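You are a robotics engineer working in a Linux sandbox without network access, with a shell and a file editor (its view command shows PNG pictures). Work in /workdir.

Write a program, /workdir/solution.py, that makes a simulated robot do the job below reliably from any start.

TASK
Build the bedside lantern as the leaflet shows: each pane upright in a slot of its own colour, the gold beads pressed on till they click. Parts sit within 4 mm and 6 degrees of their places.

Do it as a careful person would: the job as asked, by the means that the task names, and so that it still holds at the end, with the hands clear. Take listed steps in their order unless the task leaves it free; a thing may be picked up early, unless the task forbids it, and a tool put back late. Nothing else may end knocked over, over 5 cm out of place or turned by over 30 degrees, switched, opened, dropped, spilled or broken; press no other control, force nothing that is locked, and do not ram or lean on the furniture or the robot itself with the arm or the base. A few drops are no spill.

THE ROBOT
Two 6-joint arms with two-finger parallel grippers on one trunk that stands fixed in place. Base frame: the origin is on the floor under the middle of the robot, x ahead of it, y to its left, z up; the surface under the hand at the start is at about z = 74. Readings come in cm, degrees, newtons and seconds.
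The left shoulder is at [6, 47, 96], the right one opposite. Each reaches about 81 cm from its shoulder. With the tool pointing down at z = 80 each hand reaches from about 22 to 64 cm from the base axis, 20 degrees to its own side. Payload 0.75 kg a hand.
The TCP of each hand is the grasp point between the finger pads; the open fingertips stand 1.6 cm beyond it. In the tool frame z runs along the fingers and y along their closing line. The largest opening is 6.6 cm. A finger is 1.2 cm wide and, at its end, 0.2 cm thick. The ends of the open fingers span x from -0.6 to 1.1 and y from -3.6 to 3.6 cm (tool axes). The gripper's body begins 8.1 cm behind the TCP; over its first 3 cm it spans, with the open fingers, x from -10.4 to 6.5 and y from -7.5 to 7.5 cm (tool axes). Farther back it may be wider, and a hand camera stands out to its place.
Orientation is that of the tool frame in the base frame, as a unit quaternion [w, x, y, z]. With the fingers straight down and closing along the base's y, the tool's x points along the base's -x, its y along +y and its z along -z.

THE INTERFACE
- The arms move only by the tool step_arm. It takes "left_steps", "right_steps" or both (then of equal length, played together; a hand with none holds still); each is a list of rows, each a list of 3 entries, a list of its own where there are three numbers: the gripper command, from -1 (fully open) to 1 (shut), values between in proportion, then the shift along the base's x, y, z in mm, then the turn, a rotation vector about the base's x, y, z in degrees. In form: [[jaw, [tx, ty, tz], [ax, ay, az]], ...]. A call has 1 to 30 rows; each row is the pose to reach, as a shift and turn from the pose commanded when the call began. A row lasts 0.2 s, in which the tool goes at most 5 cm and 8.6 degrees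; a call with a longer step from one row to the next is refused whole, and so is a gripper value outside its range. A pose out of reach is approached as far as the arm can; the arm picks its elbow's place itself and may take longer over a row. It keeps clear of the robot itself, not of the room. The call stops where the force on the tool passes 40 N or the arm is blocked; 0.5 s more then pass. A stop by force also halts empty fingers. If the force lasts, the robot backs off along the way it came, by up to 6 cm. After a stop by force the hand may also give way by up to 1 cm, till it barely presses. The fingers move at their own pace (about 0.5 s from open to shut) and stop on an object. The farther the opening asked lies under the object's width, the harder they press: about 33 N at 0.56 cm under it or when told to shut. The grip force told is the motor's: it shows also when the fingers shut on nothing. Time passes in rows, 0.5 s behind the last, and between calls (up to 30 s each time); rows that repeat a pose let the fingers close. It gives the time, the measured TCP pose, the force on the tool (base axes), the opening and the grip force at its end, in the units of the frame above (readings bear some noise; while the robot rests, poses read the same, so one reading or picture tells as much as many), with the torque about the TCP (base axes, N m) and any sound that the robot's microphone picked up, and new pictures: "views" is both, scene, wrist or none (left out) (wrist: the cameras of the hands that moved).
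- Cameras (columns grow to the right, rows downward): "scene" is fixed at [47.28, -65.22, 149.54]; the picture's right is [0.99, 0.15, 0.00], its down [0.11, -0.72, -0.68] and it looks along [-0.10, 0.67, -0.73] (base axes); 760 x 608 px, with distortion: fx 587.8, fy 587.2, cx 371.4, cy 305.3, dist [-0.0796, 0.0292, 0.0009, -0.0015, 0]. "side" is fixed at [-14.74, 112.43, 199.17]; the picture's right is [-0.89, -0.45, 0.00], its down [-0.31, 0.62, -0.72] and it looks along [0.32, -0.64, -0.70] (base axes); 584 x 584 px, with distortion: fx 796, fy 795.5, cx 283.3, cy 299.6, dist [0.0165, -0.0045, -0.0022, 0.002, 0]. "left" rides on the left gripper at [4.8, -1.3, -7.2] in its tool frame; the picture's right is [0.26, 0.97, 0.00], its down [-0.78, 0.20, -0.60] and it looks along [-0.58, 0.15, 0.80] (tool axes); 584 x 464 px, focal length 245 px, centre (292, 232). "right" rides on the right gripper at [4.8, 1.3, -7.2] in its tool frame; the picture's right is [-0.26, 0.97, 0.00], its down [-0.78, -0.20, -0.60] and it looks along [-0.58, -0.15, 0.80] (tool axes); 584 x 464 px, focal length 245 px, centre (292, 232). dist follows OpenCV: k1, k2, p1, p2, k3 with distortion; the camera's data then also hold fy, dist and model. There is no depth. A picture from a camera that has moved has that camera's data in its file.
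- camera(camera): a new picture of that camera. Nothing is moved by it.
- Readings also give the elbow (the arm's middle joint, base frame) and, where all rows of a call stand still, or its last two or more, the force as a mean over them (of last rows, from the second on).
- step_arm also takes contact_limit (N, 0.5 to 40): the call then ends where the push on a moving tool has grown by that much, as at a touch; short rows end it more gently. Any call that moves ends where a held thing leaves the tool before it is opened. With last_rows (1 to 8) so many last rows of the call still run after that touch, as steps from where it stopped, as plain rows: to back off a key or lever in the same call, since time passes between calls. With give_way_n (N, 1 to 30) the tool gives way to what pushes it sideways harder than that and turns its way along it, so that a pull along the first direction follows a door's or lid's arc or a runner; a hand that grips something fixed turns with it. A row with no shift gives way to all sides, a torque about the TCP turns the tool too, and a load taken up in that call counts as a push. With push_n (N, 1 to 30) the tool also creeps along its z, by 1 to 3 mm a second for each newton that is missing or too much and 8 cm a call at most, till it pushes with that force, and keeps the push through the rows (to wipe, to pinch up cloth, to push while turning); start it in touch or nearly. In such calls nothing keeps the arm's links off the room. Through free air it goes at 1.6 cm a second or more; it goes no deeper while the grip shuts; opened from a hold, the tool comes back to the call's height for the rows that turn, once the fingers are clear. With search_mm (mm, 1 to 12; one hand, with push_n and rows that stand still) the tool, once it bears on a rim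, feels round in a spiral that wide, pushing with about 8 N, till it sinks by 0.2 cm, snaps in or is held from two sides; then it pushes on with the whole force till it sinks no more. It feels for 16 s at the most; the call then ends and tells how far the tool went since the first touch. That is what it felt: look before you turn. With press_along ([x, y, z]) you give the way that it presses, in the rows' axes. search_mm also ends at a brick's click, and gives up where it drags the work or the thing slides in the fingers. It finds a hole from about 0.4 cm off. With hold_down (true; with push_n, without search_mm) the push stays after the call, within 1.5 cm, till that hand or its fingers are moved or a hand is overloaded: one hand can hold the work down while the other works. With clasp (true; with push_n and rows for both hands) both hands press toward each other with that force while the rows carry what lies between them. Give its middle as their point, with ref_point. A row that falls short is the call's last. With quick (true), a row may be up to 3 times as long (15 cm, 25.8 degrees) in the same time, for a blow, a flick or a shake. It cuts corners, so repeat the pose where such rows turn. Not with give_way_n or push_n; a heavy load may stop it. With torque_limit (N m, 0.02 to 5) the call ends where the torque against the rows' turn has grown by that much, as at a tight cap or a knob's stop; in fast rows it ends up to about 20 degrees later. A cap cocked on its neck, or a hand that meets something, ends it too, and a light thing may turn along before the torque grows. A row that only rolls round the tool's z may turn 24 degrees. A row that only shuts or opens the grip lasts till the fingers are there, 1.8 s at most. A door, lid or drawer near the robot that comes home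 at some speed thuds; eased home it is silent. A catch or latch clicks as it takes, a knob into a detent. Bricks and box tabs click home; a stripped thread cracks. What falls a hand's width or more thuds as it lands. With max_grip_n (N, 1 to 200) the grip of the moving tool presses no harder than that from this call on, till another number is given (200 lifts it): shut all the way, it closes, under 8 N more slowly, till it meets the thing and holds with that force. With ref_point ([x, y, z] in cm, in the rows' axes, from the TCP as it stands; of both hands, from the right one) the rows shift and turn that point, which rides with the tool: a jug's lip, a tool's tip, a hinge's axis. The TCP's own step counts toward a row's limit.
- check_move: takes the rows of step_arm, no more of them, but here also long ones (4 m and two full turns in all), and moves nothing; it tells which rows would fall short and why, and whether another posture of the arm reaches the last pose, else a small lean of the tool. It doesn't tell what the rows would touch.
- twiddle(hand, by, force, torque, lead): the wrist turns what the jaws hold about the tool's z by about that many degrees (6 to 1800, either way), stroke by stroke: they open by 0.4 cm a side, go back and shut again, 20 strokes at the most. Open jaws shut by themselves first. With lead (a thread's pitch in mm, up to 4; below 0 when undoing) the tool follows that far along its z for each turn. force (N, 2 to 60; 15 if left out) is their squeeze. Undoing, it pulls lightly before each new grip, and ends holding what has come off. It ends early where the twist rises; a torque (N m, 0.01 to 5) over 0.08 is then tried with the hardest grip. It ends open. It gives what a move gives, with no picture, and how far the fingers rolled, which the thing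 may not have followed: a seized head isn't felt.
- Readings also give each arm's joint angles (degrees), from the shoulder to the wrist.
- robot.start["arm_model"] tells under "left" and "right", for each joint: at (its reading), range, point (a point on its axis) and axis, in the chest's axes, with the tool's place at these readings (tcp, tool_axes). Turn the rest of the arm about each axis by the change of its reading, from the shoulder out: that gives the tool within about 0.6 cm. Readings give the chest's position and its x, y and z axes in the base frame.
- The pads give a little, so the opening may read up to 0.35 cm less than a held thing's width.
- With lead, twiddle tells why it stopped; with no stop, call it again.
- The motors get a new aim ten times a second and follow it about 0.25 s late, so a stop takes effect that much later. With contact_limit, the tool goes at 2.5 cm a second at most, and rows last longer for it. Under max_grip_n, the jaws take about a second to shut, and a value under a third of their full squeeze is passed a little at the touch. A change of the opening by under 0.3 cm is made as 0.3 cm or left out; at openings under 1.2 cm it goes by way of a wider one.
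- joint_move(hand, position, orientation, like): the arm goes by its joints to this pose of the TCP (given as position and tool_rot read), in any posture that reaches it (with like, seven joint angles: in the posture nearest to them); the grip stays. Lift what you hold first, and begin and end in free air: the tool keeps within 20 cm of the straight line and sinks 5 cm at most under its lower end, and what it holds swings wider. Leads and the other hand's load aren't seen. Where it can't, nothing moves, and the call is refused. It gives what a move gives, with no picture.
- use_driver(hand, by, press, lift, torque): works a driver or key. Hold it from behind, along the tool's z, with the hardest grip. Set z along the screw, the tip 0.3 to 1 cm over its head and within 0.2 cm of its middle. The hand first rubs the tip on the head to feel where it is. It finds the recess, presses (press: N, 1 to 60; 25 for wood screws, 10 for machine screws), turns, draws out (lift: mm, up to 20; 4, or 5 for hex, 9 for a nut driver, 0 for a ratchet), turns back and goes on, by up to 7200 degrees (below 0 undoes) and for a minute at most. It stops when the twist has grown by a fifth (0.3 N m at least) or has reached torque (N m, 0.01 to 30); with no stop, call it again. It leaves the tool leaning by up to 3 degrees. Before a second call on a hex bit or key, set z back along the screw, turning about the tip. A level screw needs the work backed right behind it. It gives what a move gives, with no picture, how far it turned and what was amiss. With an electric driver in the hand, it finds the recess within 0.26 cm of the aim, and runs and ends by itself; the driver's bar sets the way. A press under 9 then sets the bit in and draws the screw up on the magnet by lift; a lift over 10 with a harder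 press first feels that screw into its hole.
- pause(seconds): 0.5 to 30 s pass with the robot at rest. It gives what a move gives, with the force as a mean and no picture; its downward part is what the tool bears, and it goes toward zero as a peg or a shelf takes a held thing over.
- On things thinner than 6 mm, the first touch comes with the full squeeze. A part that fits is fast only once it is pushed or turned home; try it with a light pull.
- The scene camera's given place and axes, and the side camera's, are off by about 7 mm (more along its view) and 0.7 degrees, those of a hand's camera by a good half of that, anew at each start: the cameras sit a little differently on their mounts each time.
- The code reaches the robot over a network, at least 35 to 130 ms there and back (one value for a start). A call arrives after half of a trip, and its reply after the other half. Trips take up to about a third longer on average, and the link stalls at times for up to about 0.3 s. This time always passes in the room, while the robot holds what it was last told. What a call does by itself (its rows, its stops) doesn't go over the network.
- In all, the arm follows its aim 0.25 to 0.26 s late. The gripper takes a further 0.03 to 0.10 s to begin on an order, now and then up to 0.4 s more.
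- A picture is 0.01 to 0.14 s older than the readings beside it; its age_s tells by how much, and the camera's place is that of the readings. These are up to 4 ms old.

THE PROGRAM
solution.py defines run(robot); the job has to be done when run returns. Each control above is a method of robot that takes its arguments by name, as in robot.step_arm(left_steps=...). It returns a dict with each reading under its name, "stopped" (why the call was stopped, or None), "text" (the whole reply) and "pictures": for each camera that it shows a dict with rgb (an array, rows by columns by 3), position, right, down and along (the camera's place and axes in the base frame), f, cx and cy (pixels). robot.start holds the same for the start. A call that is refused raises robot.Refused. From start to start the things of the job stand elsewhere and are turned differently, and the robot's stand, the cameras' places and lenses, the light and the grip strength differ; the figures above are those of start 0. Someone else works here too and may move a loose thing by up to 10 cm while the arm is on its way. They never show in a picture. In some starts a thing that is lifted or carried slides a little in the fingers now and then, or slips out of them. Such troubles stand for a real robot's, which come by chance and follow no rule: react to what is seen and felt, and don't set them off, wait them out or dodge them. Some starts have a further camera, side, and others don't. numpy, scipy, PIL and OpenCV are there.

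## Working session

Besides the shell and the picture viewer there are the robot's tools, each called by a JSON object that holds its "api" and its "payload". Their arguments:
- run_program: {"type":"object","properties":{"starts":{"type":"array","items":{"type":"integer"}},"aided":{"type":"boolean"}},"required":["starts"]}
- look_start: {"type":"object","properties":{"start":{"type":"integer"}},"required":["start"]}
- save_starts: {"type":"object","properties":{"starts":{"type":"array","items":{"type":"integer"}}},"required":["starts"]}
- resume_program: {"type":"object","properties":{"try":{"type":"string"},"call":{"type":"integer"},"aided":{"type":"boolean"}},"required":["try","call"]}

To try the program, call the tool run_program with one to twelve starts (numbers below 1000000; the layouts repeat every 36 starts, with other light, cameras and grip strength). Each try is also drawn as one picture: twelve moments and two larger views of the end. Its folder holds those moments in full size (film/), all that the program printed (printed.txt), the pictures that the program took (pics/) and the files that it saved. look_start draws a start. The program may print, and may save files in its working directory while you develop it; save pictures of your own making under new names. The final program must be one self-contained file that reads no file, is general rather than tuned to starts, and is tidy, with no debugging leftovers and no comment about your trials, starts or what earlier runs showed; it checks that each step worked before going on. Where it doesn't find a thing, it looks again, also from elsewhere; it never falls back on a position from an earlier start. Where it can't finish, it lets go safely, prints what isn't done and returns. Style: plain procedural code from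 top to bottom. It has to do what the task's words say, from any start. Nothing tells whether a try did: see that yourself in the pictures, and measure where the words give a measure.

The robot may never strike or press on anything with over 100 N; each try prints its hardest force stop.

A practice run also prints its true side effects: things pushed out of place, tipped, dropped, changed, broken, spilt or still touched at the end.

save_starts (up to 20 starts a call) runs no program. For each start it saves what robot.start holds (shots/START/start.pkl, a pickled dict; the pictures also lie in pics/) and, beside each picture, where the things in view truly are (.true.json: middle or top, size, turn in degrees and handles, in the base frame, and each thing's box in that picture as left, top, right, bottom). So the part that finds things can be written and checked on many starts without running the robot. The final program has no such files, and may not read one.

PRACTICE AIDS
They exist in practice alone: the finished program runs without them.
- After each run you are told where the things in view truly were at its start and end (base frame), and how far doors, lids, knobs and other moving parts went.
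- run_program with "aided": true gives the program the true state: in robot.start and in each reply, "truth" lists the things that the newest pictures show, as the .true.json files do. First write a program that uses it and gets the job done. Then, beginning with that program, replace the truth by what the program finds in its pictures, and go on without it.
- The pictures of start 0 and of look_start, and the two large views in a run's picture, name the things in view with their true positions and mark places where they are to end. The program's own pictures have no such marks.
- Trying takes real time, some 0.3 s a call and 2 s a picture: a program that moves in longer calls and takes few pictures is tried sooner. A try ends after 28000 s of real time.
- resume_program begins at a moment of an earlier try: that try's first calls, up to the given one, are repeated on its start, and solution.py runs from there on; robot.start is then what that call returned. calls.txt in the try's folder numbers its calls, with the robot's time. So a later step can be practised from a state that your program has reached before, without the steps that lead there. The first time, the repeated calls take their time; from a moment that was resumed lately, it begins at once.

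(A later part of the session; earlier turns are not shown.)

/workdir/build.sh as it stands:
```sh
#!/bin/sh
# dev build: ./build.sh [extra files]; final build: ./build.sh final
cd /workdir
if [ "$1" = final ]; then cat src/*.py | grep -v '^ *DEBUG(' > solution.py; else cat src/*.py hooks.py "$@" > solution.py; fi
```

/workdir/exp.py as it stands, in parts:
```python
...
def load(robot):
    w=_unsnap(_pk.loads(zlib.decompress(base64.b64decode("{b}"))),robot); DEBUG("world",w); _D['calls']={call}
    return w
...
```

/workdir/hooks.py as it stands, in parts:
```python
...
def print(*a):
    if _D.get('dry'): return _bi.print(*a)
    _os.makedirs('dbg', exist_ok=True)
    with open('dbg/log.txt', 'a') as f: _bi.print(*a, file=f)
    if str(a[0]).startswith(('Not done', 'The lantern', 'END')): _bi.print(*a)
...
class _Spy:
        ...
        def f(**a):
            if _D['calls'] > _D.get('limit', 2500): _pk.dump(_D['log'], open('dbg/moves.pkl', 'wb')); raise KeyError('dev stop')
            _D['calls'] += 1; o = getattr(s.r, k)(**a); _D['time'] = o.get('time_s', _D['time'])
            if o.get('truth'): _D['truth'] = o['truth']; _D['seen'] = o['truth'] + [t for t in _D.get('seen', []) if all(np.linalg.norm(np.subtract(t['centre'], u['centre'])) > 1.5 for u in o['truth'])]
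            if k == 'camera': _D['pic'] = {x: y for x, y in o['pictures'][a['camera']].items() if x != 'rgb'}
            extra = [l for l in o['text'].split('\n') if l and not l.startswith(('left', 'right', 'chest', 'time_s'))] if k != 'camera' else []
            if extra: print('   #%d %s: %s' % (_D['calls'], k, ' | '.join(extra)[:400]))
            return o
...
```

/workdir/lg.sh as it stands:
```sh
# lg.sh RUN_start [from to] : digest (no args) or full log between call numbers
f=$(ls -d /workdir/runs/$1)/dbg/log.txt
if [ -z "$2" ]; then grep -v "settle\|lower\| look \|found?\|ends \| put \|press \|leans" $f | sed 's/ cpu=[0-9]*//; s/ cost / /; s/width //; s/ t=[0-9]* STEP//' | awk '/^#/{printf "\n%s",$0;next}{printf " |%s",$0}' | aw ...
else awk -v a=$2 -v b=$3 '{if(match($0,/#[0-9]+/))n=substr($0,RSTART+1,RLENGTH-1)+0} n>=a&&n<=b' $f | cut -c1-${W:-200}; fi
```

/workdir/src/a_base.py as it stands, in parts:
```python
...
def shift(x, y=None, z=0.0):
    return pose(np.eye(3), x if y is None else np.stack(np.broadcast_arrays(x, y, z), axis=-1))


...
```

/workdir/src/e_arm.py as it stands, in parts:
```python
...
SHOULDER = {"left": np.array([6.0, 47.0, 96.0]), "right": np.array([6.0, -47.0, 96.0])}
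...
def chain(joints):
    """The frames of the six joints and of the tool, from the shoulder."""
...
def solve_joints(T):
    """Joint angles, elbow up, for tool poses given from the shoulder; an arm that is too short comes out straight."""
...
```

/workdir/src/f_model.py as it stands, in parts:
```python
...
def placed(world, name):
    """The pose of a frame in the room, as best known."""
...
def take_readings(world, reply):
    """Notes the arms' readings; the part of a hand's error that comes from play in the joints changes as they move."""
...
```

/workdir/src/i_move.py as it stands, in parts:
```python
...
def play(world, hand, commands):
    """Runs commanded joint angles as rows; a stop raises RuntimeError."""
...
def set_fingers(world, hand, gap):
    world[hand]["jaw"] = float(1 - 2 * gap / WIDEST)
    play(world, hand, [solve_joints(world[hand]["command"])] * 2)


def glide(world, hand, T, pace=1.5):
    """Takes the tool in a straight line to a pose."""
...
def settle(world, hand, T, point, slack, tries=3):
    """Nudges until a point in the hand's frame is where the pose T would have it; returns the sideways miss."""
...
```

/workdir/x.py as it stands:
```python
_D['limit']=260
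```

```bash
cd /workdir && N=70 W=230 sh lg.sh 021_start41; echo; echo =====; ls runs/021_start41 | head -20
```

```text
  (x1)
#46 candle ring | plan candle 0.14 right 3.79 tilt 30 -> ring
#87 blue pane slot0 | plan pane 3 1.58 left 5.63 tilt 45 -> slot0
#119 orange pane slot1 | plan pane 4 2.25 left 5.63 tilt 45 -> slot5
  (x4)
#278 post socket0 | plan post 0 0.75 right 0.67 tilt 52 -> socket5 |The post met the rim; aiming again.
#317 post socket0 | plan post 1 0.31 left 0.67 tilt 45 -> socket1
#349 post socket0 | plan post 2 0.47 right 0.67 tilt 45 -> socket2
#380 post socket0 | plan post 3 3.34 right 0.67 tilt 15 -> stand1
#411 post socket0 | plan post 3 0.21 left 0.67 tilt 45 -> socket0
#444 post socket3 | plan post 4 0.14 right 0.67 tilt 30 -> socket4
  (x1)
#508 roof top | plan roof 0.29 right 2.17 tilt 45 -> top
#540 bead pin0 | plan bead 2 1.08 left 1.75 tilt -60 -> pin0 |   #575 step_arm: heard: snap
#580 bead pin1 | plan bead 1 1.48 left 1.75 tilt 68 -> pin1 |   #611 step_arm: heard: snap
#616 bead pin2 | plan bead 3 0.78 right 1.75 tilt 60 -> pin5 |   #644 step_arm: heard: snap
#649 bead pin2 | plan bead 4 0.88 right 1.75 tilt 52 -> pin2 |Trouble: the part or its place has shifted.
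#668 bead pin2 |Trouble: the part or its place has shifted.
#673 bead pin2 |   #692 step_arm: heard: snap
#697 bead pin3 | plan bead 5 1.20 right 1.75 tilt 68 -> pin4 |Trouble: the bead is not where it was.
#702 bead pin3 | plan bead 0 4.85 left 1.75 tilt -60 -> pin4 |   #750 step_arm: heard: snap
#755 bead pin3 | plan bead 5 7.05 right 2.37 tilt -180 -> spare[ -7. -30.   1.]
#780 bead pin3 | plan bead 5 0.51 right 1.75 tilt 52 -> pin3
#820 check None | plan bead 5 0.01 right 1.75 tilt 30 -> pin3 |   #833 step_arm: heard: snap
#837 check None |Not done: orange pane, green pane, orange pane, green pane. |END t=1253 calls=842

=====
calls.txt
dbg
film
film.png
pics
printed.txt
solution.py
```

```bash
cd /workdir && N=60 W=230 sh lg.sh 021_start52
```

```text
  (x1)
#45 candle ring | plan candle 1.90 right 3.79 tilt 52 -> ring
#80 blue pane slot0 | plan pane 3 2.05 left 5.63 tilt 45 -> slot0
#111 orange pane slot1 | plan pane 3 1.35 left 5.63 tilt 60 -> slot0
  (x2)
#172 orange pane slot1 | plan pane 4 2.21 right 0.52 tilt 60 -> slot5
#213 orange pane slot1 | plan pane 5 0.47 left 0.52 tilt 45 -> slot4
  (x2)
#299 orange pane slot1 | plan pane 1 0.32 left 0.52 tilt 30 -> slot3 |The bead is not where it was.
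#336 orange pane slot1 | plan pane 0 0.31 left 0.52 tilt 30 -> slot1 |The roof is not where it was.
#370 post socket0 | plan post 0 2.36 left 0.67 tilt 60 -> socket5
#401 post socket0 | plan post 1 0.36 right 0.67 tilt 45 -> socket4 |The post met the rim; aiming again.
#449 post socket0 | plan post 5 1.40 right 0.67 tilt -60 -> socket2
#481 post socket0 | plan pane 5 4.26 left 0.52 tilt 45 -> slot4 |   #495 step_arm: heard: thud |   #496 step_arm: heard: thud, thud
#497 post socket0 | plan post 2 1.96 left 0.67 tilt 60 -> socket1 |The post met the rim; aiming again.
#536 post socket0 | plan post 3 0.35 right 0.67 tilt 45 -> socket3 |The orange pane is not where it was.
#568 orange pane slot4 | plan pane 2 2.19 left 0.52 tilt 15 -> slot2 |Trouble: the straight way is out of reach.
  (x1)
#820 orange pane slot4 |Not done: blue pane, orange pane, green pane, orange pane, green pane, post, roof, bead, bead, bead, bead, bead, bead. |END t=1668 calls=934
```

```bash
cd /workdir && grep -n "leans\|STEP" runs/021_start41/dbg/log.txt | cut -c1-110 | head -60; echo ====; grep "leans\|STEP" runs/021_start52/dbg/log.txt | cut -c1-110 | head -40
```

```text
42:#46 t=103 cpu=9 STEP candle ring
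82:#87 t=180 cpu=13 STEP blue pane slot0
104:#119 t=226 cpu=15 STEP orange pane slot1
105:   leans t= 226   0.1/?     .      .      .      .      . 
126:#149 t=268 cpu=17 STEP orange pane slot1
127:   leans t= 268   0.0/?     .      .      .      .   0.1/?
156:#187 t=322 cpu=20 STEP orange pane slot1
157:   leans t= 322  -0.0/?     .      .      .   0.3/?  0.2/?
180:#219 t=364 cpu=22 STEP orange pane slot1
181:   leans t= 364   0.0/?     .   0.3/?     .   0.1/?  0.1/?
202:#248 t=412 cpu=24 STEP orange pane slot1
203:   leans t= 412   0.0/?     .   0.5/? -0.1/?  0.1/?  0.2/?
225:#278 t=452 cpu=26 STEP post socket0
226:   leans t= 452  -0.0/? -0.2/?  0.1/? -0.0/?  0.2/?  0.0/?
256:#317 t=509 cpu=30 STEP post socket0
257:   leans t= 509  -0.0/? -0.1/?  0.2/?  0.0/? -0.0/?  0.2/?
278:#349 t=555 cpu=33 STEP post socket0
279:   leans t= 555   0.1/? -0.1/?  0.2/?  0.1/?  0.2/?  0.4/?
299:#380 t=603 cpu=35 STEP post socket0
300:   leans t= 603   0.0/? -0.1/?  0.2/?  0.1/? -0.4/?  0.5/?
323:#411 t=640 cpu=38 STEP post socket0
324:   leans t= 640  -0.3/?  0.1/?  0.5/? -0.1/? -0.1/? -0.0/?
345:#444 t=685 cpu=40 STEP post socket3
346:   leans t= 685  -0.0/? -0.1/?  0.1/?  0.0/? -0.1/?  0.0/?
368:#476 t=734 cpu=43 STEP post socket3
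369:   leans t= 734  -0.0/?  0.0/?  0.2/?  0.1/?  0.1/?  0.2/?
391:#508 t=782 cpu=45 STEP roof top
392:   leans t= 782   0.1/? -4.7/?  0.2/? -0.1/? -2.0/?  4.7/?
416:#540 t=826 cpu=47 STEP bead pin0
417:   leans t= 826  -0.0/? -5.1/?  0.1/? -0.2/? -2.2/?  4.9/?
453:#580 t=883 cpu=51 STEP bead pin1
454:   leans t= 883  -0.3/? -4.8/?  0.1/? -0.2/? -2.5/?  4.9/?
482:#616 t=930 cpu=52 STEP bead pin2
483:   leans t= 930  -0.5/? -5.1/?  0.1/? -0.2/? -2.6/?  4.9/?
509:#649 t=975 cpu=54 STEP bead pin2
510:   leans t= 975  -0.6/? -5.0/?  0.1/? -0.2/? -2.6/?  5.0/?
522:#668 t=1011 cpu=56 STEP bead pin2
523:   leans t=1011  -0.6/? -4.3/?  0.1/?  0.4/? -3.7/?  5.0/?
530:#673 t=1016 cpu=56 STEP bead pin2
531:   leans t=1016  -0.6/? -4.3/?  0.1/? -0.3/? -3.7/?  5.0/?
557:#697 t=1037 cpu=58 STEP bead pin3
558:   leans t=1037  -0.6/? -4.4/?  0.1/?  0.3/? -3.7/?  5.0/?
563:#702 t=1047 cpu=59 STEP bead pin3
564:   leans t=1047  -0.5/? -4.4/?  0.1/?  0.3/? -3.7/?  5.0/?
604:#755 t=1130 cpu=63 STEP bead pin3
605:   leans t=1130  -0.5/? -4.5/?  0.1/? -0.3/? -3.6/?  5.0/?
621:#780 t=1170 cpu=64 STEP bead pin3
622:   leans t=1170  -0.5/? -4.8/? -0.9/? -0.3/? -4.2/?  5.3/?
653:#820 t=1223 cpu=66 STEP check None
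654:   leans t=1223  -0.6/? -4.7/? -0.9/? -0.1/? -4.3/?  5.3/?
667:#837 t=1242 cpu=67 STEP check None
668:   leans t=1242  -0.6/? -4.6/? -6.0/? -0.5/? -4.8/?  5.3/?
====
#45 t=103 cpu=9 STEP candle ring
#80 t=158 cpu=12 STEP blue pane slot0
#111 t=202 cpu=15 STEP orange pane slot1
   leans t= 202   4.8/?     .      .      .      .      . 
#127 t=219 cpu=15 STEP orange pane slot1
   leans t= 219  -4.9/?     .      .      .      .      . 
#143 t=236 cpu=16 STEP orange pane slot1
   leans t= 236  -0.0/?     .      .      .      .      . 
#172 t=278 cpu=18 STEP orange pane slot1
   leans t= 278  -0.1/?     .      .  -0.2/?     .      . 
#213 t=334 cpu=21 STEP orange pane slot1
   leans t= 334  -0.1/?     .      .      .      .  -0.7/?
#247 t=382 cpu=23 STEP orange pane slot1
   leans t= 382  -0.3/?     .      .      .   0.1/? -0.2/?
#286 t=433 cpu=25 STEP orange pane slot1
   leans t= 433  -0.2/?     .  -4.2/?     .   0.0/? -0.0/?
#299 t=449 cpu=26 STEP orange pane slot1
   leans t= 449  -0.2/?     .   0.0/?     .   0.0/? -0.4/?
#336 t=501 cpu=29 STEP orange pane slot1
   leans t= 501  -0.2/?     .   0.1/? -0.1/? -0.0/? -0.0/?
#370 t=552 cpu=32 STEP post socket0
   leans t= 552  -0.2/? -0.4/?  0.0/?  0.0/? -0.0/? -0.0/?
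#401 t=598 cpu=36 STEP post socket0
   leans t= 598  -0.3/? -0.1/?  0.3/?  0.1/?  0.3/?  0.1/?
#449 t=665 cpu=39 STEP post socket0
   leans t= 665  -0.3/?  0.1/?  0.2/?  0.2/? -2.9/? -0.2/?
#481 t=715 cpu=42 STEP post socket0
   leans t= 715  -0.4/?  0.1/?  0.3/?  0.4/? -3.3/? -0.2/?
#497 t=742 cpu=43 STEP post socket0
   leans t= 742  -0.4/?  0.1/?  0.3/?  0.3/?  0.0/? -4.7/?
#536 t=791 cpu=46 STEP post socket0
   leans t= 791  -0.2/?  0.3/? -0.1/?  0.2/?  1.4/? -5.0/?
#568 t=833 cpu=48 STEP orange pane slot4
   leans t= 833   3.9/?  0.2/?  5.5/?  0.2/?     .  -5.2/?
#695 t=1120 cpu=63 STEP orange pane slot4
   leans t=1120   4.8/? -5.2/?  0.0/?  0.4/?     .  -5.3/?
#820 t=1403 cpu=79 STEP orange pane slot4
   leans t=1403   4.8/? -5.3/?  0.0/?  0.4/?     .  -5.2/?
```

View /workdir/runs/021_start41/film.png

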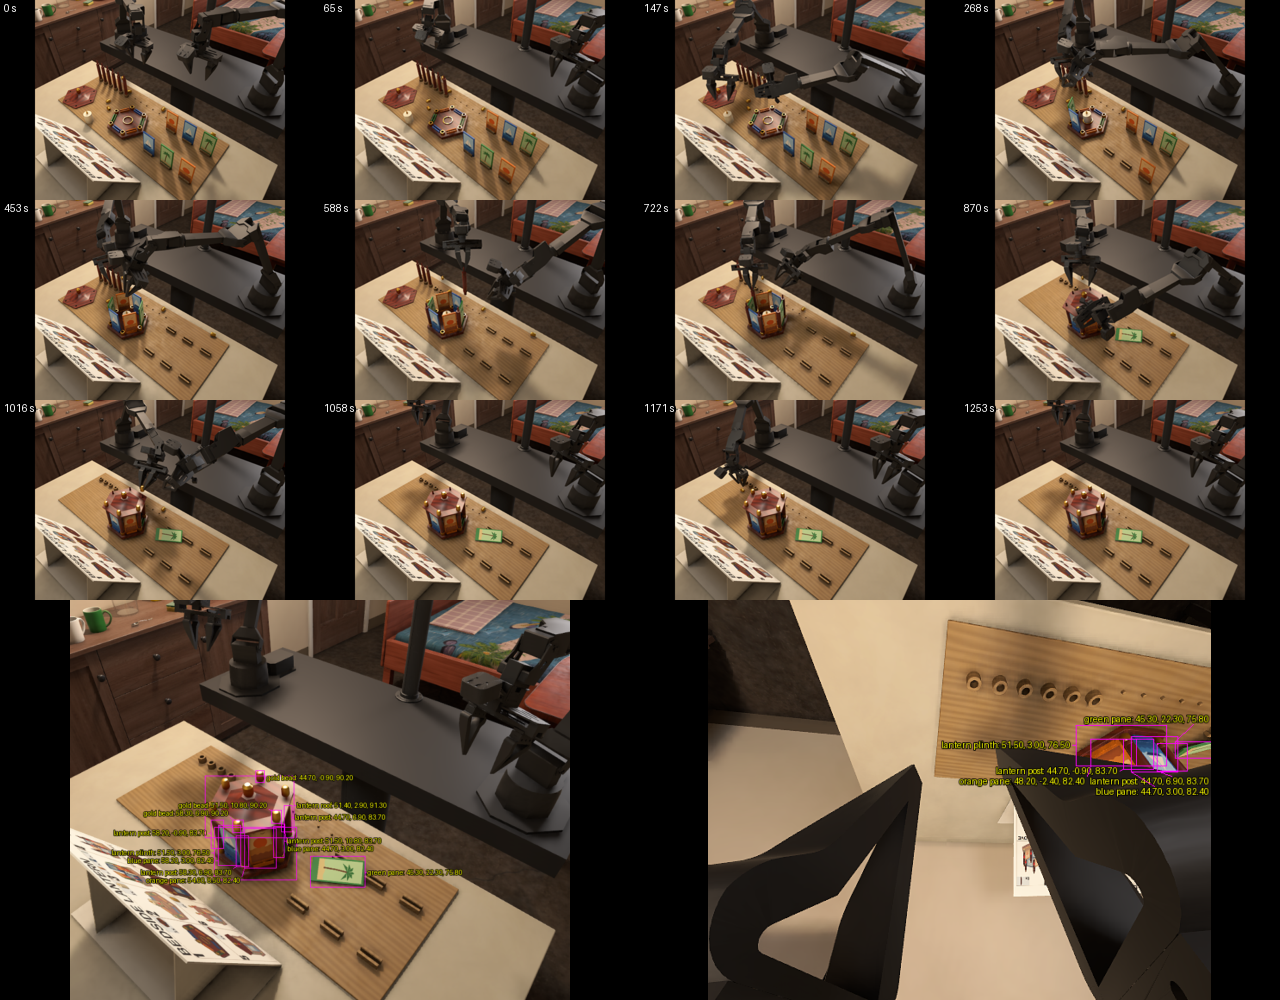

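```bash
cd /workdir && W=170 sh lg.sh 021_start41 476 540 | grep -v settle; ls runs/021_start41/pics | sed -n '1,3p'; ls runs/021_start41/pics | wc -l; cat mv.py | head -30; cat lean.py | head -50
```

```text
  #476 look left  n14 mean 0.65
 put post 4 [ 0.01 -0.01 -0.02  0.21 -0.05 -0.  ] plinth [-0.08 -0.03  0.01 -0.04 -0.02 -0.01]
#476 t=734 cpu=43 STEP post socket3
   leans t= 734  -0.0/?  0.0/?  0.2/?  0.1/?  0.1/?  0.2/?
  #477 look scene n21 mean 0.60
 plan post 5 cost 0.14 right width 0.67 tilt 30 -> socket3
  #481 look right n3 mean 0.69
  #483 look right n3 mean 0.64
  #488 look right n3 mean 0.69 post 5 0.64/170 d[ 0.02  0.   -0.07] sd 0.08
  #493 look right n14 mean 0.54 post 5 0.47/172 d[-0.09 -0.07 -0.02] sd 0.12
  #494 look left  n19 mean 0.66 post 5 0.71/128 d[0.05 0.05 0.02] sd 0.04
  #499 look right n16 mean 0.58 post 5 0.48/173 d[-0.02  0.01  0.02] sd 0.05 LOW plinth 0.34/61
  #500 look left  n18 mean 0.66 post 5 0.65/75 d[ 0.02  0.02 -0.01] sd 0.03
   #501 lower 1.63 miss [0.19 0.06 0.11] F [-0.4 -0.3  1. ]
   #502 lower 1.05 miss [0.09 0.02 0.07] F [1.  2.5 2.7]
   #503 lower 0.48 miss [ 0.03  0.05 -0.04] F [1.3 1.5 2.9]
   #504 lower -0.10 miss [-0.03 -0.02  0.09] F [-5.3 -6.4  1.6]
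  #507 look right n16 mean 0.53 LOW pane 2 0.09/103 LOW post 5 0.32/47
  #508 look left  n18 mean 0.60 LOW pane 2 0.09/161
 put post 5 [ 0.01 -0.03  0.01  0.    0.02 -0.  ] plinth [-0.09  0.    0.01 -0.01 -0.03 -0.21]
#508 t=782 cpu=45 STEP roof top
   leans t= 782   0.1/? -4.7/?  0.2/? -0.1/? -2.0/?  4.7/?
  #509 look scene n21 mean 0.53 LOW pane 2 0.08/36
 plan roof cost 0.29 right width 2.17 tilt 45 -> top
  #513 look right n15 mean 0.56 LOW pane 5 0.36/71
  #515 look right n14 mean 0.51 LOW bead 3 0.15/28
  #518 look right n11 mean 0.47 roof 0.61/118 d[ 0.    0.02 -0.03] sd 0.06 LOW bead 2 0.35/18 LOW pane 5 0.37/64 LOW bead 3 0.31/37
  #523 look right n2 mean 0.71 roof 0.63/119 d[-0.01 -0.01 -0.01] sd 0.13
  #524 look left  n13 mean 0.54 roof 0.51/186 d[-0.02 -0.06 -0.01] sd 0.05 LOW pane 2 0.08/121 LOW post 1 0.27/79 LOW post 2 0.31/55
  #530 look right n2 mean 0.68 roof 0.60/118 d[ 0.01 -0.   -0.01] sd 0.06
  #531 look left  n13 mean 0.51 roof 0.51/178 d[-0.01  0.   -0.01] sd 0.04 LOW pane 2 0.08/123 LOW post 1 0.21/64 LOW post 2 0.25/38
   #532 lower 2.23 miss [-0.05 -0.   -0.36] F [-0.1  0.1  0.8]
   #533 lower 1.65 miss [0.03 0.06 0.13] F [4.2 5.5 0. ]
   #534 lower 1.06 miss [-0.18  0.1  -0.27] F [0.4 0.5 0.2]
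   #535 lower 0.48 miss [ 0.04 -0.14 -0.31] F [ 0.  -0.3  1.3]
   #536 lower -0.10 miss [0.13 0.02 0.13] F [2.  1.7 6.8]
  #539 look right n5 mean 0.57
  #540 look left  n13 mean 0.49 LOW pane 2 0.13/17 LOW post 1 0.22/36
 put roof [ 0.06  0.03  0.04  0.08  0.03 -0.11] plinth [-0.1   0.01  0.01 -0.04  0.01 -0.31]
#540 t=826 cpu=47 STEP bead pin0
   leans t= 826  -0.0/? -5.1/?  0.1/? -0.2/? -2.2/?  4.9/?
000_left.json
000_left.png
000_right.json
542
from lib import *
m=pickle.load(open(glob.glob(f'runs/{sys.argv[1]}/dbg/moves.pkl')[0],'rb'))
for x in m:
    if int(sys.argv[2])<=x[0]<=int(sys.argv[3]): print(x[0],x[1][0],len(x[2]),'q',x[3].round(0),'lead',(x[2][-1]-x[3]).round(1),'tcp',(chain(x[3])[6][:3,3]+SHOULDER[x[1]]),'F',x[4].round(0),x[5])
import sys,re,glob,numpy as np
tot={}
for d in sorted(sum([glob.glob('runs/%s*'%a) for a in sys.argv[1:]],[])):
    try: L=open(d+'/dbg/log.txt').read().split('\n')
    except: continue
    last=None; ops=[]; out=[]; pl=None; mv=0; call=0
    for l in L:
        m=re.match(r' plan (\w+) ?\d? cost \S+ (\w)\w+ width (\S+) tilt (\S+) -> (\S+)',l)
        if m: ops.append('%s-%s%s>%s'%(m[1],m[2],m[4],m[5][:7])); tot[m[1]]=tot.get(m[1],0)+1
        if 'met the rim' in l: ops.append('RIM')
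        if l.startswith('Trouble'): ops.append('TR')
        m=re.match(r' put .* plinth \[(.*)\]',l)
        if m:
            p=np.array(m[1].split(),float); mv=0 if pl is None else np.linalg.norm((p-pl)[:2]); pl=p
            if mv>.12: ops.append('shove%.2f'%mv)
        m=re.match(r'#(\d+) t=',l)
        if m: call=m[1]
        if 'leans' in l:
            v=np.array([np.nan if x=='.' else float(x.split('/')[0]) for x in re.sub(r'.*t= *\d+','',l).split()])
            ch=[] if last is None else [(k,v[k]) for k in range(6) if abs(v[k])>3 and not abs(v[k]-last[k])<2]
            if ch or any('shove' in o for o in ops): out.append('#%s %s %s'%(call,' '.join(ops),' '.join('[%d:%.1f]'%c for c in ch)))
            last=v; ops=[]
    print(d[5:],' | '.join(out))
print(tot)
```

```bash
cd /workdir && export OMP_NUM_THREADS=1 OPENBLAS_NUM_THREADS=1; cat vl.py | head -40; sed -n '500,510p' runs/021_start41/calls.txt | cut -c1-250; python mv.py 021_start41 495 507; python vl.py 021_start41 499n 500n 507n 508n && echo ok
```

```text
# python3 vl.py RUN CALL... : replays study() on these looks and draws overlays (option -z name: zoom on thing; -n no overlay)
from lib import *
import lib
exec(open('hooks.py').read().split('def DEBUG')[0],lib.__dict__); lib._D['dry']=True
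def load_look(run,c):
    d=glob.glob(f'/workdir/runs/{run}*')[0]
    s,pic,cam,unsure=pickle.load(open(f'{d}/dbg/look{c:04d}.pkl','rb')); w=lib._unsnap(s)
    num=lambda x:int(os.path.basename(x).split('_')[0])
    pics=sorted([x for x in glob.glob(f'{d}/pics/*.png') if num(x)>0],key=num)
    L=sorted(glob.glob(f'{d}/dbg/look*.pkl')); f=[pics[L.index(f'{d}/dbg/look{c:04d}.pkl')-len(L)]]; assert cam.split()[0] in f[0]
    pic=dict(pic,rgb=cv2.imread(f[0])[...,::-1]); v=prepare(pic); v['camera']=cam
    return w,v,unsure
if __name__=='__main__':
    a=sys.argv[1:]; z=None; sc=1.0
    if '-z' in a: i=a.index('-z'); z=a[i+1]; del a[i:i+2]
    if '-s' in a: i=a.index('-s'); sc=float(a[i+1]); del a[i:i+2]
    plain='-n' in a; a=[x for x in a if x!='-n']
    ims=[]
    for c in a[1:]:
        plain=c.endswith('n'); c=c.rstrip('n'); w,v,unsure=load_look(a[0],int(c)); f=study(w,v,unsure); print(c,v['camera'],fs(f))
        k=3 if z else sc
        im=overlay(w,v,k,['board'][:0] or None) if not plain else None
        if plain:
            im=cv2.resize(np.clip(255*(v['rgb']/255)**.8,0,255).astype(np.uint8)[...,::-1],None,fx=k,fy=k,interpolation=cv2.INTER_CUBIC)
            if v['camera'][0] in 'lr': im=im[::-1,::-1].copy()
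        if z:
            p=project(v,placed(w,v['camera']),apply(placed(w,z),middle_of(w,z)))[0]*k
            if v['camera'][0] in 'lr': p=np.array(im.shape[1::-1])-p
            R=int(300*sc); im=np.pad(im,((2*R,2*R),(2*R,2*R),(0,0))); x,y=(np.clip(p,-R,np.array(im.shape[1::-1])-3*R)+2*R).astype(int); im=im[y-R:y+R,x-R:x+R].copy()
        cv2.putText(im,c,(4,16),0,.6,(255,255,255),2); ims.append(im)
    grid(ims,min(len(ims),2 if ims[0].shape[1]>500 else 3))
500 772.4 s camera
501 774.0 s step_arm
502 775.4 s step_arm
503 776.7 s step_arm
504 778.1 s step_arm
505 779.3 s step_arm
506 781.9 s step_arm
507 782.0 s camera
508 782.3 s camera
509 782.6 s camera
510 784.2 s step_arm
495 r 10 q [50. 30. 75. -2. 45. 10.] lead [-0.2 -0.2 -0.2 -0.3 -0.3  0.4] tcp [44.11 -1.62 93.66] F [1. 1. 2.] 0.55
496 r 3 q [50. 32. 74. -2. 44. 11.] lead [-0.2 -0.4 -0.9  0.1 -0.5 -0.1] tcp [44.58 -1.46 92.7 ] F [-5. -5. -0.] 0.55
497 r 3 q [50. 32. 74. -2. 44. 10.] lead [-0.1 -0.4 -0.9 -0.4 -0.3  0.2] tcp [44.74 -1.3  92.93] F [-5. -5. -0.] 0.55
498 r 3 q [50. 32. 74. -2. 44. 10.] lead [-0.1 -2.  -0.2 -0.  -0.3  0.2] tcp [44.7  -1.43 92.73] F [ 6.  7. -0.] 0.55
501 r 4 q [50. 32. 75. -3. 42. 11.] lead [-0.1 -0.2 -0.5  0.5  0.4 -0.7] tcp [44.75 -1.46 92.37] F [-0. -0.  1.] 0.55
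502 r 4 q [50. 32. 75. -3. 42. 11.] lead [-0.1 -0.2 -0.4  0.4  0.1 -0.3] tcp [44.69 -1.43 91.75] F [1. 2. 3.] 0.55
503 r 4 q [50. 33. 76. -2. 40. 11.] lead [-0.  -0.  -0.8  0.1  0.6 -0.1] tcp [44.64 -1.47 91.07] F [1. 2. 3.] 0.55
504 r 4 q [50. 33. 76. -2. 40. 11.] lead [ 0.1 -0.2 -1.  -0.3  0.3  0.4] tcp [44.64 -1.45 90.62] F [-5. -6.  2.] 0.55
505 r 2 q [50. 33. 76. -3. 40. 11.] lead [ 0.  -0.3 -1.  -0.1  0.3  0.4] tcp [44.67 -1.49 90.5 ] F [-5. -6. -1.] 2.45
506 r 10 q [50. 29. 61. -1. 60.  9.] lead [ 0.1 -1.8 -1.6  0.2  0.5 -0.1] tcp [ 44.53  -1.43 102.16] F [ 1. -0. -3.] 2.45Traceback (most recent call last):
  File "/workdir/vl.py", line 20, in <module>
    plain=c.endswith('n'); c=c.rstrip('n'); w,v,unsure=load_look(a[0],int(c)); f=study(w,v,unsure); print(c,v['camera'],fs(f))
                                                       ~~~~~~~~~^^^^^^^^^^^^^
  File "/workdir/vl.py", line 10, in load_look
    L=sorted(glob.glob(f'{d}/dbg/look*.pkl')); f=[pics[L.index(f'{d}/dbg/look{c:04d}.pkl')-len(L)]]; assert cam.split()[0] in f[0]
                                                                                                            ^^^^^^^^^^^^^^^^^^^^^^
AssertionError
```

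```bash
cd /workdir && export OMP_NUM_THREADS=1 OPENBLAS_NUM_THREADS=1; python - <<'E'
s=open('vl.py').read()
s=s.replace("""    L=sorted(glob.glob(f'{d}/dbg/look*.pkl')); f=[pics[L.index(f'{d}/dbg/look{c:04d}.pkl')-len(L)]]; assert cam.split()[0] in f[0]
""","""    L=[int(l.split()[0]) for l in open(f'{d}/calls.txt') if l.split()[-1]=='camera']; f=[pics[L.index(c)-len(L)]]; assert cam.split()[0] in f[0]
""")
open('vl.py','w').write(s)
E
python vl.py 021_start41 499n 500n 507n 508n | cut -c1-60 && echo ok
```

```text
499 right camera bead4:0.60/20 board:0.47/185 candle:0.64/7 
500 left camera bead2:0.64/29 bead3:0.66/24 bead5:0.70/26 bo
507 right camera bead1:0.63/30 board:0.46/227 candle:0.69/73
508 left camera bead2:0.59/29 bead3:0.66/24 bead5:0.71/26 bo
ok
```

View /workdir/v/a.png

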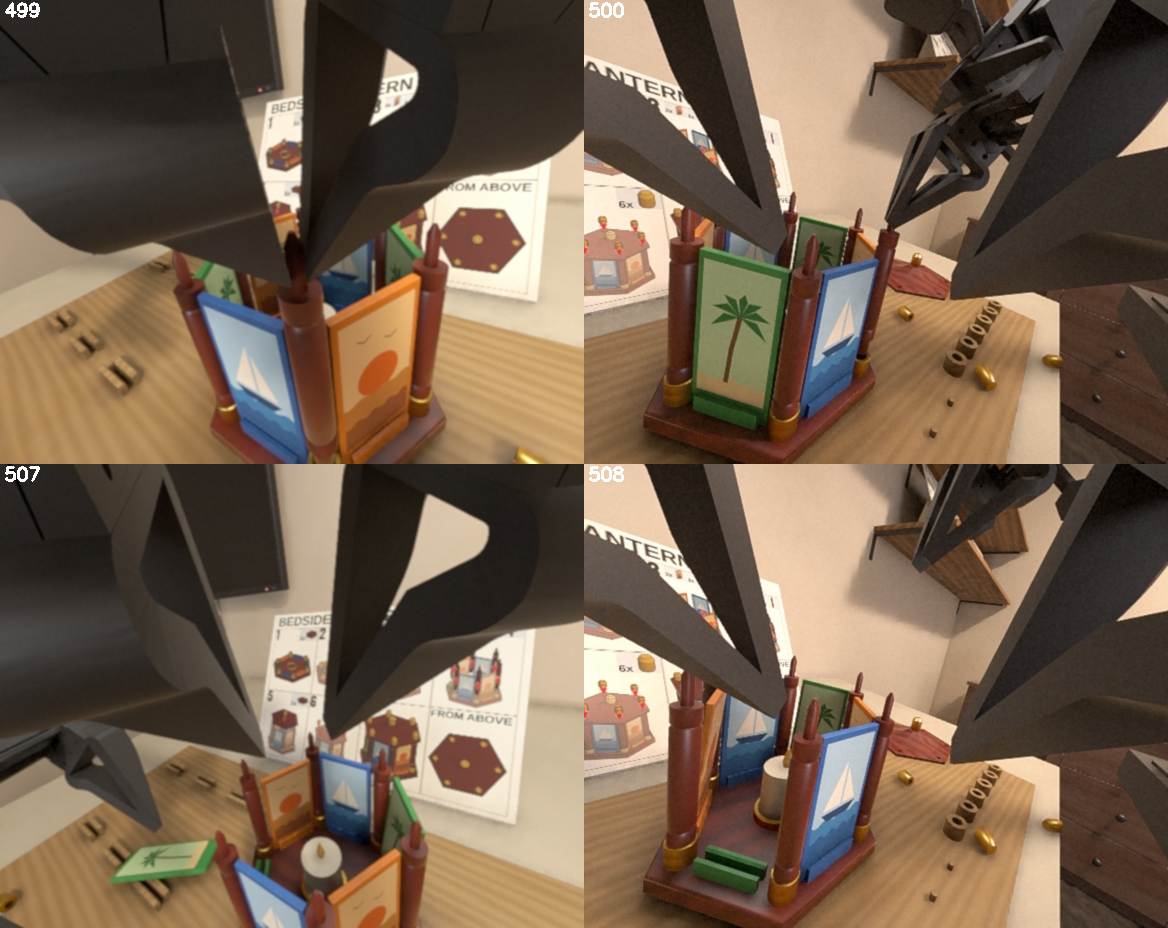

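```bash
cd /workdir && export OMP_NUM_THREADS=1 OPENBLAS_NUM_THREADS=1; cat exp.py; cat body.py; python lean.py 019 020 021
```

```text
# python3 exp.py RUN STEPCALL CALL body.py : solution.py that restores the model of a look/step pickle and runs body's run(robot)
import sys,base64,zlib,os,pickle,glob
run,pk,call,body=sys.argv[1:5]
o=pickle.load(open(f'runs/{run}/dbg/{pk}.pkl','rb')); o=o[0] if isinstance(o,tuple) else o
m=[x for x in pickle.load(open(f'runs/{run}/dbg/moves.pkl','rb'))]
o['moves']=[x for x in m if int(call)-3<=x[0]<=int(call)+12]
for h in('left','right'):
    l=[x for x in m if x[0]<=int(call) and x[1]==h]; o[h]['last']=l[-1][2][-1]
b=base64.b64encode(zlib.compress(pickle.dumps(o))).decode()
open('x.py','w').write(f'''
import base64,zlib
def load(robot):
    w=_unsnap(_pk.loads(zlib.decompress(base64.b64decode("{b}"))),robot); DEBUG("world",w); _D['calls']={call}
    return w
def tell(w,cam,names,tag=''):
    o=w['robot'].camera(camera=cam)
    _bi.print(tag,' '.join('%s %s t%s'%(t['name'].replace('lantern ','').replace('electric ',''),t['centre'],t.get('tilt')) for t in o['truth'] if any(n in t['name'] for n in names) and t['centre'][2]!=80.4))
'''+open(body).read())
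os.system('./build.sh x.py')
def run(robot):
    w=load(robot); h='right'; take_readings(w,robot.start); w[h]['command']=chain(w[h]['last'])[6]; w[h]['jaw']=1.0
    tell(w,'scene',['plinth','candle','pane'])
    rows=[x for x in w['moves'] if x[0]==156][0][2]
    for q in rows:
        play(w,h,[q]); _bi.print((q-w[h]['joints']).round(1),w[h]['read'][:3,3]+SHOULDER[h],w[h]['force'],w[h]['gap'])
        tell(w,'scene',['plinth','candle','pane']); w['robot'].camera(camera='left')
019_start1 
019_start14 
019_start18 
019_start4 
019_start9 
020_start40 #570 bead-l68>pin3 shove0.34  | #606 bead-l-60>pin4 shove0.34  | #687 shove0.13 TR  | #836 shove0.24 
020_start43 
020_start45 #267 pane-l15>slot2 [2:-5.0]
020_start46 #130 pane-r45>slot0 shove0.12  | #158 pane-l30>slot2 [2:5.0] | #627 TR [2:3.1]
020_start62 #113 candle-r45>ring pane-l45>slot1 shove0.65  | #145 pane-r45>slot5 shove1.24  | #206 pane-l45>slot4 RIM [4:-4.7] | #293 pane-r30>slot0 [4:4.8] | #766 RIM TR TR RIM RIM RIM RIM TR RIM RIM RIM RIM TR shove1.04 
020_start71 #193 shove1.94 bead-r-180>spare[- candle-r45>ring pane-l45>slot1 RIM  | #474 post-r-60>socket1 [2:-3.5]
021_start38 #535 post-l45>socket1 RIM [2:-4.4] [3:5.0] [5:-4.8] | #578 post-r45>socket3 [3:-5.1] | #749 bead-l45>pin0 shove0.14 
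021_start39 #144 pane-l45>slot5 [5:4.8] | #199 pane-l45>slot4 shove0.54 [5:5.0]
021_start41 #508 post-r30>socket3 [1:-4.7] [5:4.7] | #837 bead-r30>pin3 [2:-6.0]
021_start42 
021_start44 
021_start47 #753 bead-r-180>spare[ [0:3.6]
021_start48 #788 bead-l68>pin3 [4:-4.7]
021_start49 #178 pane-l15>slot2 [2:-5.4] | #279 pane-l30>slot1 [1:-5.0]
021_start51 #144 pane-l30>slot3 [3:-3.9] | #659 shove0.14 
021_start52 #127 pane-l60>slot0 [0:-4.9] | #286 pane-l30>slot2 [2:-4.2] | #497 pane-l45>slot4 [5:-4.7] | #568 post-r45>socket3 [0:3.9] [2:5.5] | #695 pane-l15>slot2 TR [1:-5.2]
{'candle': 20, 'pane': 144, 'post': 94, 'roof': 14, 'bead': 114}
```

```bash
cd /workdir && export OMP_NUM_THREADS=1 OPENBLAS_NUM_THREADS=1; cat > body.py <<'E'
def run(robot):
    w=load(robot); h='right'; take_readings(w,robot.start); w[h]['command']=chain(w[h]['last'])[6]; w[h]['jaw']=1.0
    def t(tag=''):
        o=w['robot'].camera(camera='left')
        _bi.print(tag,' '.join('%s%s'%(x['name'][0],x.get('tilt')) for x in sorted(o['truth'],key=lambda x:x['centre']) if 'pane' in x['name']),[x['centre'] for x in o['truth'] if 'plinth' in x['name']], w[h]['force'], w[h]['gap'])
    t('start')
    for c in (503,504):
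        rows=[x for x in w['moves'] if x[0]==c][0][2]
        play(w,h,list(rows)); t(c)
    set_fingers(w,h,2.47); t('open')
E
python exp.py 021_start41 look0500 502 body.py; sed -n '500,503p' runs/021_start41/calls.txt
```

```text
500 772.4 s camera
501 774.0 s step_arm
502 775.4 s step_arm
503 776.7 s step_arm
```

{"api": "resume_program", "payload": {"try": "021_start41", "call": 502, "aided": true}}

```text
start 41: the program ran to its end; ended at 780 s after 7 calls; force stops 0; side effects: none; picture: runs/023_start41/film.png
truly, at the start (base frame, cm): lantern plinth middle [51.5, 3.0, 76.5], turned -90.0 degrees; electric candle middle [62.3, -12.6, 78.0], turned 69.0 degrees; lantern post middle [38.5, -12.0, 81.7], turned -90.0 degrees; lantern post middle [38.5, -16.4, 81.7], turned -90.0 degrees; lantern post middle [38.5, -20.8, 81.7], turned -90.0 degrees; lantern post middle [38.5, -25.2, 81.7], turned -90.0 degrees; lantern post middle [38.5, -29.6, 81.7], turned -90.0 degrees; lantern post middle [38.5, -34.0, 81.7], turned -90.0 degrees; green pane middle [41.8, 39.0, 80.4], turned -90.0 degrees; blue pane middle [41.8, 30.0, 80.4], turned -90.0 degrees; orange pane middle [41.8, 21.0, 80.4], turned -90.0 degrees; green pane middle [56.8, 30.0, 80.4], turned -90.0 degrees; blue pane middle [56.8, 21.0, 80.4], turned -90.0 degrees; orange pane middle [56.8, 39.0, 80.4], turned -90.0 degrees; lantern roof middle [55.1, -31.3, 77.4], turned 161.0 degrees; gold bead middle [35.1, -13.0, 75.4], turned 47.0 degrees
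truly, at the end (base frame, cm): lantern plinth middle [51.5, 2.6, 76.5], turned -90.0 degrees; electric candle middle [51.5, 2.7, 80.0], turned 81.0 degrees; lantern post middle [58.3, -1.3, 83.7], turned 12.0 degrees; lantern post middle [51.1, 10.5, 83.8], turned -4.0 degrees; lantern post middle [44.7, 6.3, 83.7], turned -35.0 degrees; lantern post middle [58.3, 6.6, 83.7], turned -114.0 degrees; lantern post middle [51.7, -5.3, 83.7], turned -33.0 degrees; lantern post middle [44.6, -1.4, 83.7], turned 58.0 degrees; green pane middle [48.0, 8.3, 82.5], turned 31.0 degrees; blue pane middle [44.2, 2.4, 82.6], turned -89.0 degrees; orange pane middle [55.1, 8.8, 82.4], turned -30.0 degrees; green pane middle [54.8, -3.0, 82.4], turned -150.0 degrees; blue pane middle [57.8, 2.7, 82.4], turned -90.0 degrees; orange pane middle [45.4, -9.5, 76.5], turned 128.0 degrees; lantern roof middle [55.1, -31.3, 77.4], turned 161.0 degrees; gold bead middle [35.1, -13.0, 75.4], turned 47.0 degrees
start b0 o0 g0 g0 o0 b0 [[51.5, 3.0, 76.5]] [0.7 0.2 2.5] 0.55
503 b0 o0 g0 g0 o0 b0 [[51.5, 3.0, 76.5]] [0.7 1.6 2.6] 0.55
504 b0 o0 g0 g0 o0 b0 [[51.5, 3.0, 76.5]] [-2.8 -3.8  1.2] 0.55
open b6 o100 g2 g5 o5 b5 [[51.5, 2.6, 76.5]] [-4.7 -6.1 -0.4] 2.45
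```

```bash
cd /workdir; ls runs/023_start41/pics | tail -8; python - <<'E'
import cv2,glob,numpy as np
f=sorted(glob.glob('/workdir/runs/023_start41/pics/*left.png'),key=lambda x:int(x.split('/')[-1].split('_')[0]))[-3:]
ims=[cv2.resize(cv2.imread(x)[::-1,::-1][150:464,40:400],None,fx=1.5,fy=1.5,interpolation=cv2.INTER_CUBIC) for x in f]
cv2.imwrite('/workdir/v/a.png',np.hstack(ims)); print('ok')
E
```

```text
553_left.json
553_left.png
555_left.json
555_left.png
557_left.json
557_left.png
559_left.json
559_left.png
ok
```

View /workdir/v/a.png

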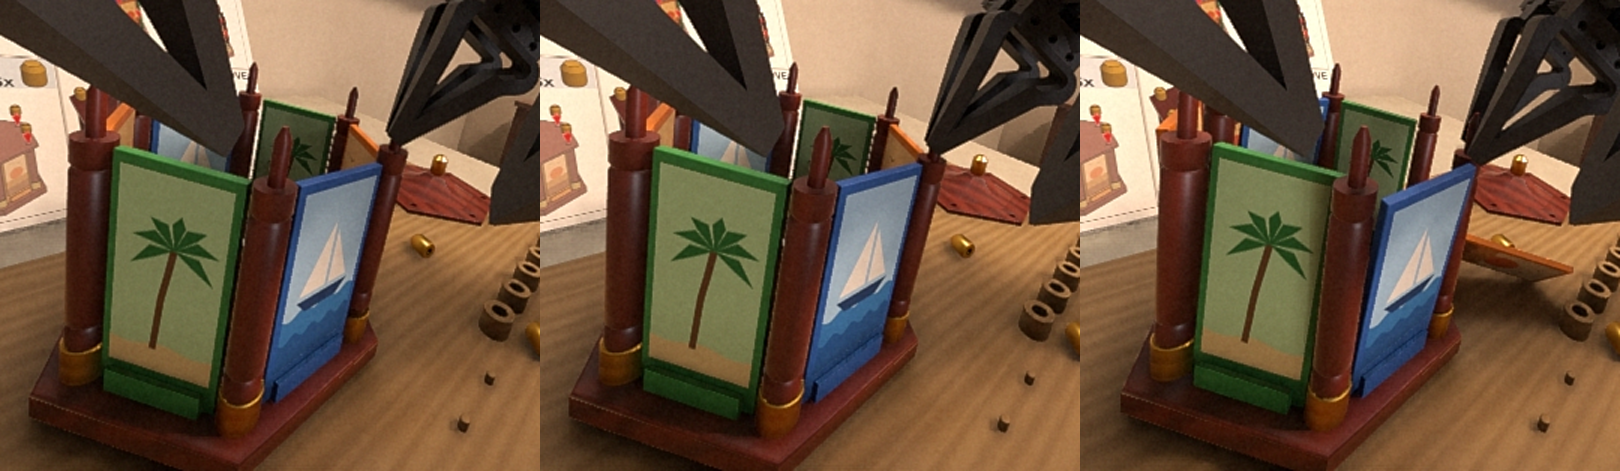

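```bash
cd /workdir && export OMP_NUM_THREADS=1 OPENBLAS_NUM_THREADS=1; cat > head.py <<'E'
def begin(robot,h,cam):
    w=load(robot); take_readings(w,robot.start); w[h]['command']=chain(w[h]['last'])[6]; w[h]['jaw']=1.0
    def t(tag=''):
        o=w['robot'].camera(camera=cam)
        _bi.print(tag,' '.join('%s%s'%(x['name'][0],x.get('tilt')) for x in sorted(o['truth'],key=lambda x:x['centre']) if 'pane' in x['name'] and x['centre'][2]!=80.4),[x['centre'] for x in o['truth'] if 'plinth' in x['name']], w[h]['force'], w[h]['gap'], (w[h]['read'][:3,3]+SHOULDER[h]))
    return w,t
def again(w,h,c): play(w,h,list([x for x in w['moves'] if x[0]==c][0][2]))
E
cat head.py - > body.py <<'E'
def run(robot):
    h='right'; w,t=begin(robot,h,'left')
    t('start')
    for c in (503,504):
        again(w,h,c); t(c)
    for k in range(2):
        play(w,h,[solve_joints(w[h]['command'])]*8); t('wait')
    glide(w,h,shift(0,0,.25)@placed(w,h),.3); t('up')
    set_fingers(w,h,2.47); t('open')
E
python exp.py 021_start41 look0500 502 body.py
```

```text
(no output)
```

{"api": "resume_program", "payload": {"try": "021_start41", "call": 502, "aided": true}}

```text
start 41: the program ran to its end; ended at 785 s after 13 calls; force stops 0; side effects: none; picture: runs/024_start41/film.png
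truly, at the start (base frame, cm): lantern plinth middle [51.5, 3.0, 76.5], turned -90.0 degrees; electric candle middle [62.3, -12.6, 78.0], turned 69.0 degrees; lantern post middle [38.5, -12.0, 81.7], turned -90.0 degrees; lantern post middle [38.5, -16.4, 81.7], turned -90.0 degrees; lantern post middle [38.5, -20.8, 81.7], turned -90.0 degrees; lantern post middle [38.5, -25.2, 81.7], turned -90.0 degrees; lantern post middle [38.5, -29.6, 81.7], turned -90.0 degrees; lantern post middle [38.5, -34.0, 81.7], turned -90.0 degrees; green pane middle [41.8, 39.0, 80.4], turned -90.0 degrees; blue pane middle [41.8, 30.0, 80.4], turned -90.0 degrees; orange pane middle [41.8, 21.0, 80.4], turned -90.0 degrees; green pane middle [56.8, 30.0, 80.4], turned -90.0 degrees; blue pane middle [56.8, 21.0, 80.4], turned -90.0 degrees; orange pane middle [56.8, 39.0, 80.4], turned -90.0 degrees; lantern roof middle [55.1, -31.3, 77.4], turned 161.0 degrees; gold bead middle [35.1, -13.0, 75.4], turned 47.0 degrees
truly, at the end (base frame, cm): lantern plinth middle [51.5, 3.0, 76.5], turned -90.0 degrees; electric candle middle [51.6, 3.0, 80.0], turned 78.0 degrees; lantern post middle [58.3, -0.9, 83.7], turned 15.0 degrees; lantern post middle [51.5, 10.8, 83.7], turned -45.0 degrees; lantern post middle [44.8, 6.9, 83.7], turned -16.0 degrees; lantern post middle [58.3, 6.9, 83.7], turned -76.0 degrees; lantern post middle [51.5, -4.8, 83.7], turned -1.0 degrees; lantern post middle [44.7, -0.9, 83.7], turned 3.0 degrees; green pane middle [48.1, 8.9, 82.4], turned 30.0 degrees; blue pane middle [44.7, 3.0, 82.4], turned -90.0 degrees; orange pane middle [54.9, 8.9, 82.4], turned -30.0 degrees; green pane middle [54.8, -2.9, 82.4], turned -150.0 degrees; blue pane middle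 [58.3, 3.0, 82.4], turned -90.0 degrees; orange pane middle [48.1, -2.9, 82.4], turned 150.0 degrees; lantern roof middle [55.1, -31.3, 77.4], turned 161.0 degrees; gold bead middle [35.1, -13.0, 75.4], turned 47.0 degrees
start b0 o0 g0 g0 o0 b0 [[51.5, 3.0, 76.5]] [0.7 0.2 2.5] 0.55 [44.69 -1.43 91.75]
503 b0 o0 g0 g0 o0 b0 [[51.5, 3.0, 76.5]] [0.6 0.4 1.8] 0.55 [44.65 -1.47 91.18]
504 b0 o0 g0 g0 o0 b0 [[51.5, 3.0, 76.5]] [-3.4 -4.2  1.4] 0.55 [44.61 -1.52 90.65]
wait b0 o0 g0 g0 o0 b0 [[51.5, 3.0, 76.5]] [-3.1 -3.5  1.4] 0.55 [44.61 -1.52 90.65]
wait b0 o0 g0 g0 o0 b0 [[51.5, 3.0, 76.5]] [-3.5 -3.9  1.1] 0.55 [44.61 -1.52 90.65]
up b0 o0 g0 g0 o0 b0 [[51.5, 3.0, 76.5]] [ 4.9  4.5 -2.8] 0.55 [44.63 -1.46 90.89]
open b0 o0 g0 g0 o0 b0 [[51.5, 3.0, 76.5]] [ 4.   5.1 -2.2] 2.45 [44.65 -1.47 91.02]
```

```bash
cd /workdir && export OMP_NUM_THREADS=1 OPENBLAS_NUM_THREADS=1; cat head.py - > body.py <<'E'
def run(robot):
    h='right'; w,t=begin(robot,h,'left')
    glide(w,h,shift(0,0,.1)@placed(w,h),.3)
    at=w[h]['joints'].copy(); T=placed(w,h)
    t('start')
    low=shift(0,0,-1.2)@T
    for k in range(12):
        set_fingers(w,h,2.47); t('open')
        r=np.random.default_rng(k).normal(size=2)*.07
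        glide(w,h,shift(0,0,0.05)@low,.4); settle(w,h,shift(0,0,0.05)@low,np.array([.3,0,1.]),.1); set_fingers(w,h,0)
        glide(w,h,shift(r[0],r[1],0)@T,.4); t('lifted')
    set_fingers(w,h,2.47); t('open')
E
python exp.py 021_start41 look0500 502 body.py
```

```text
(no output)
```

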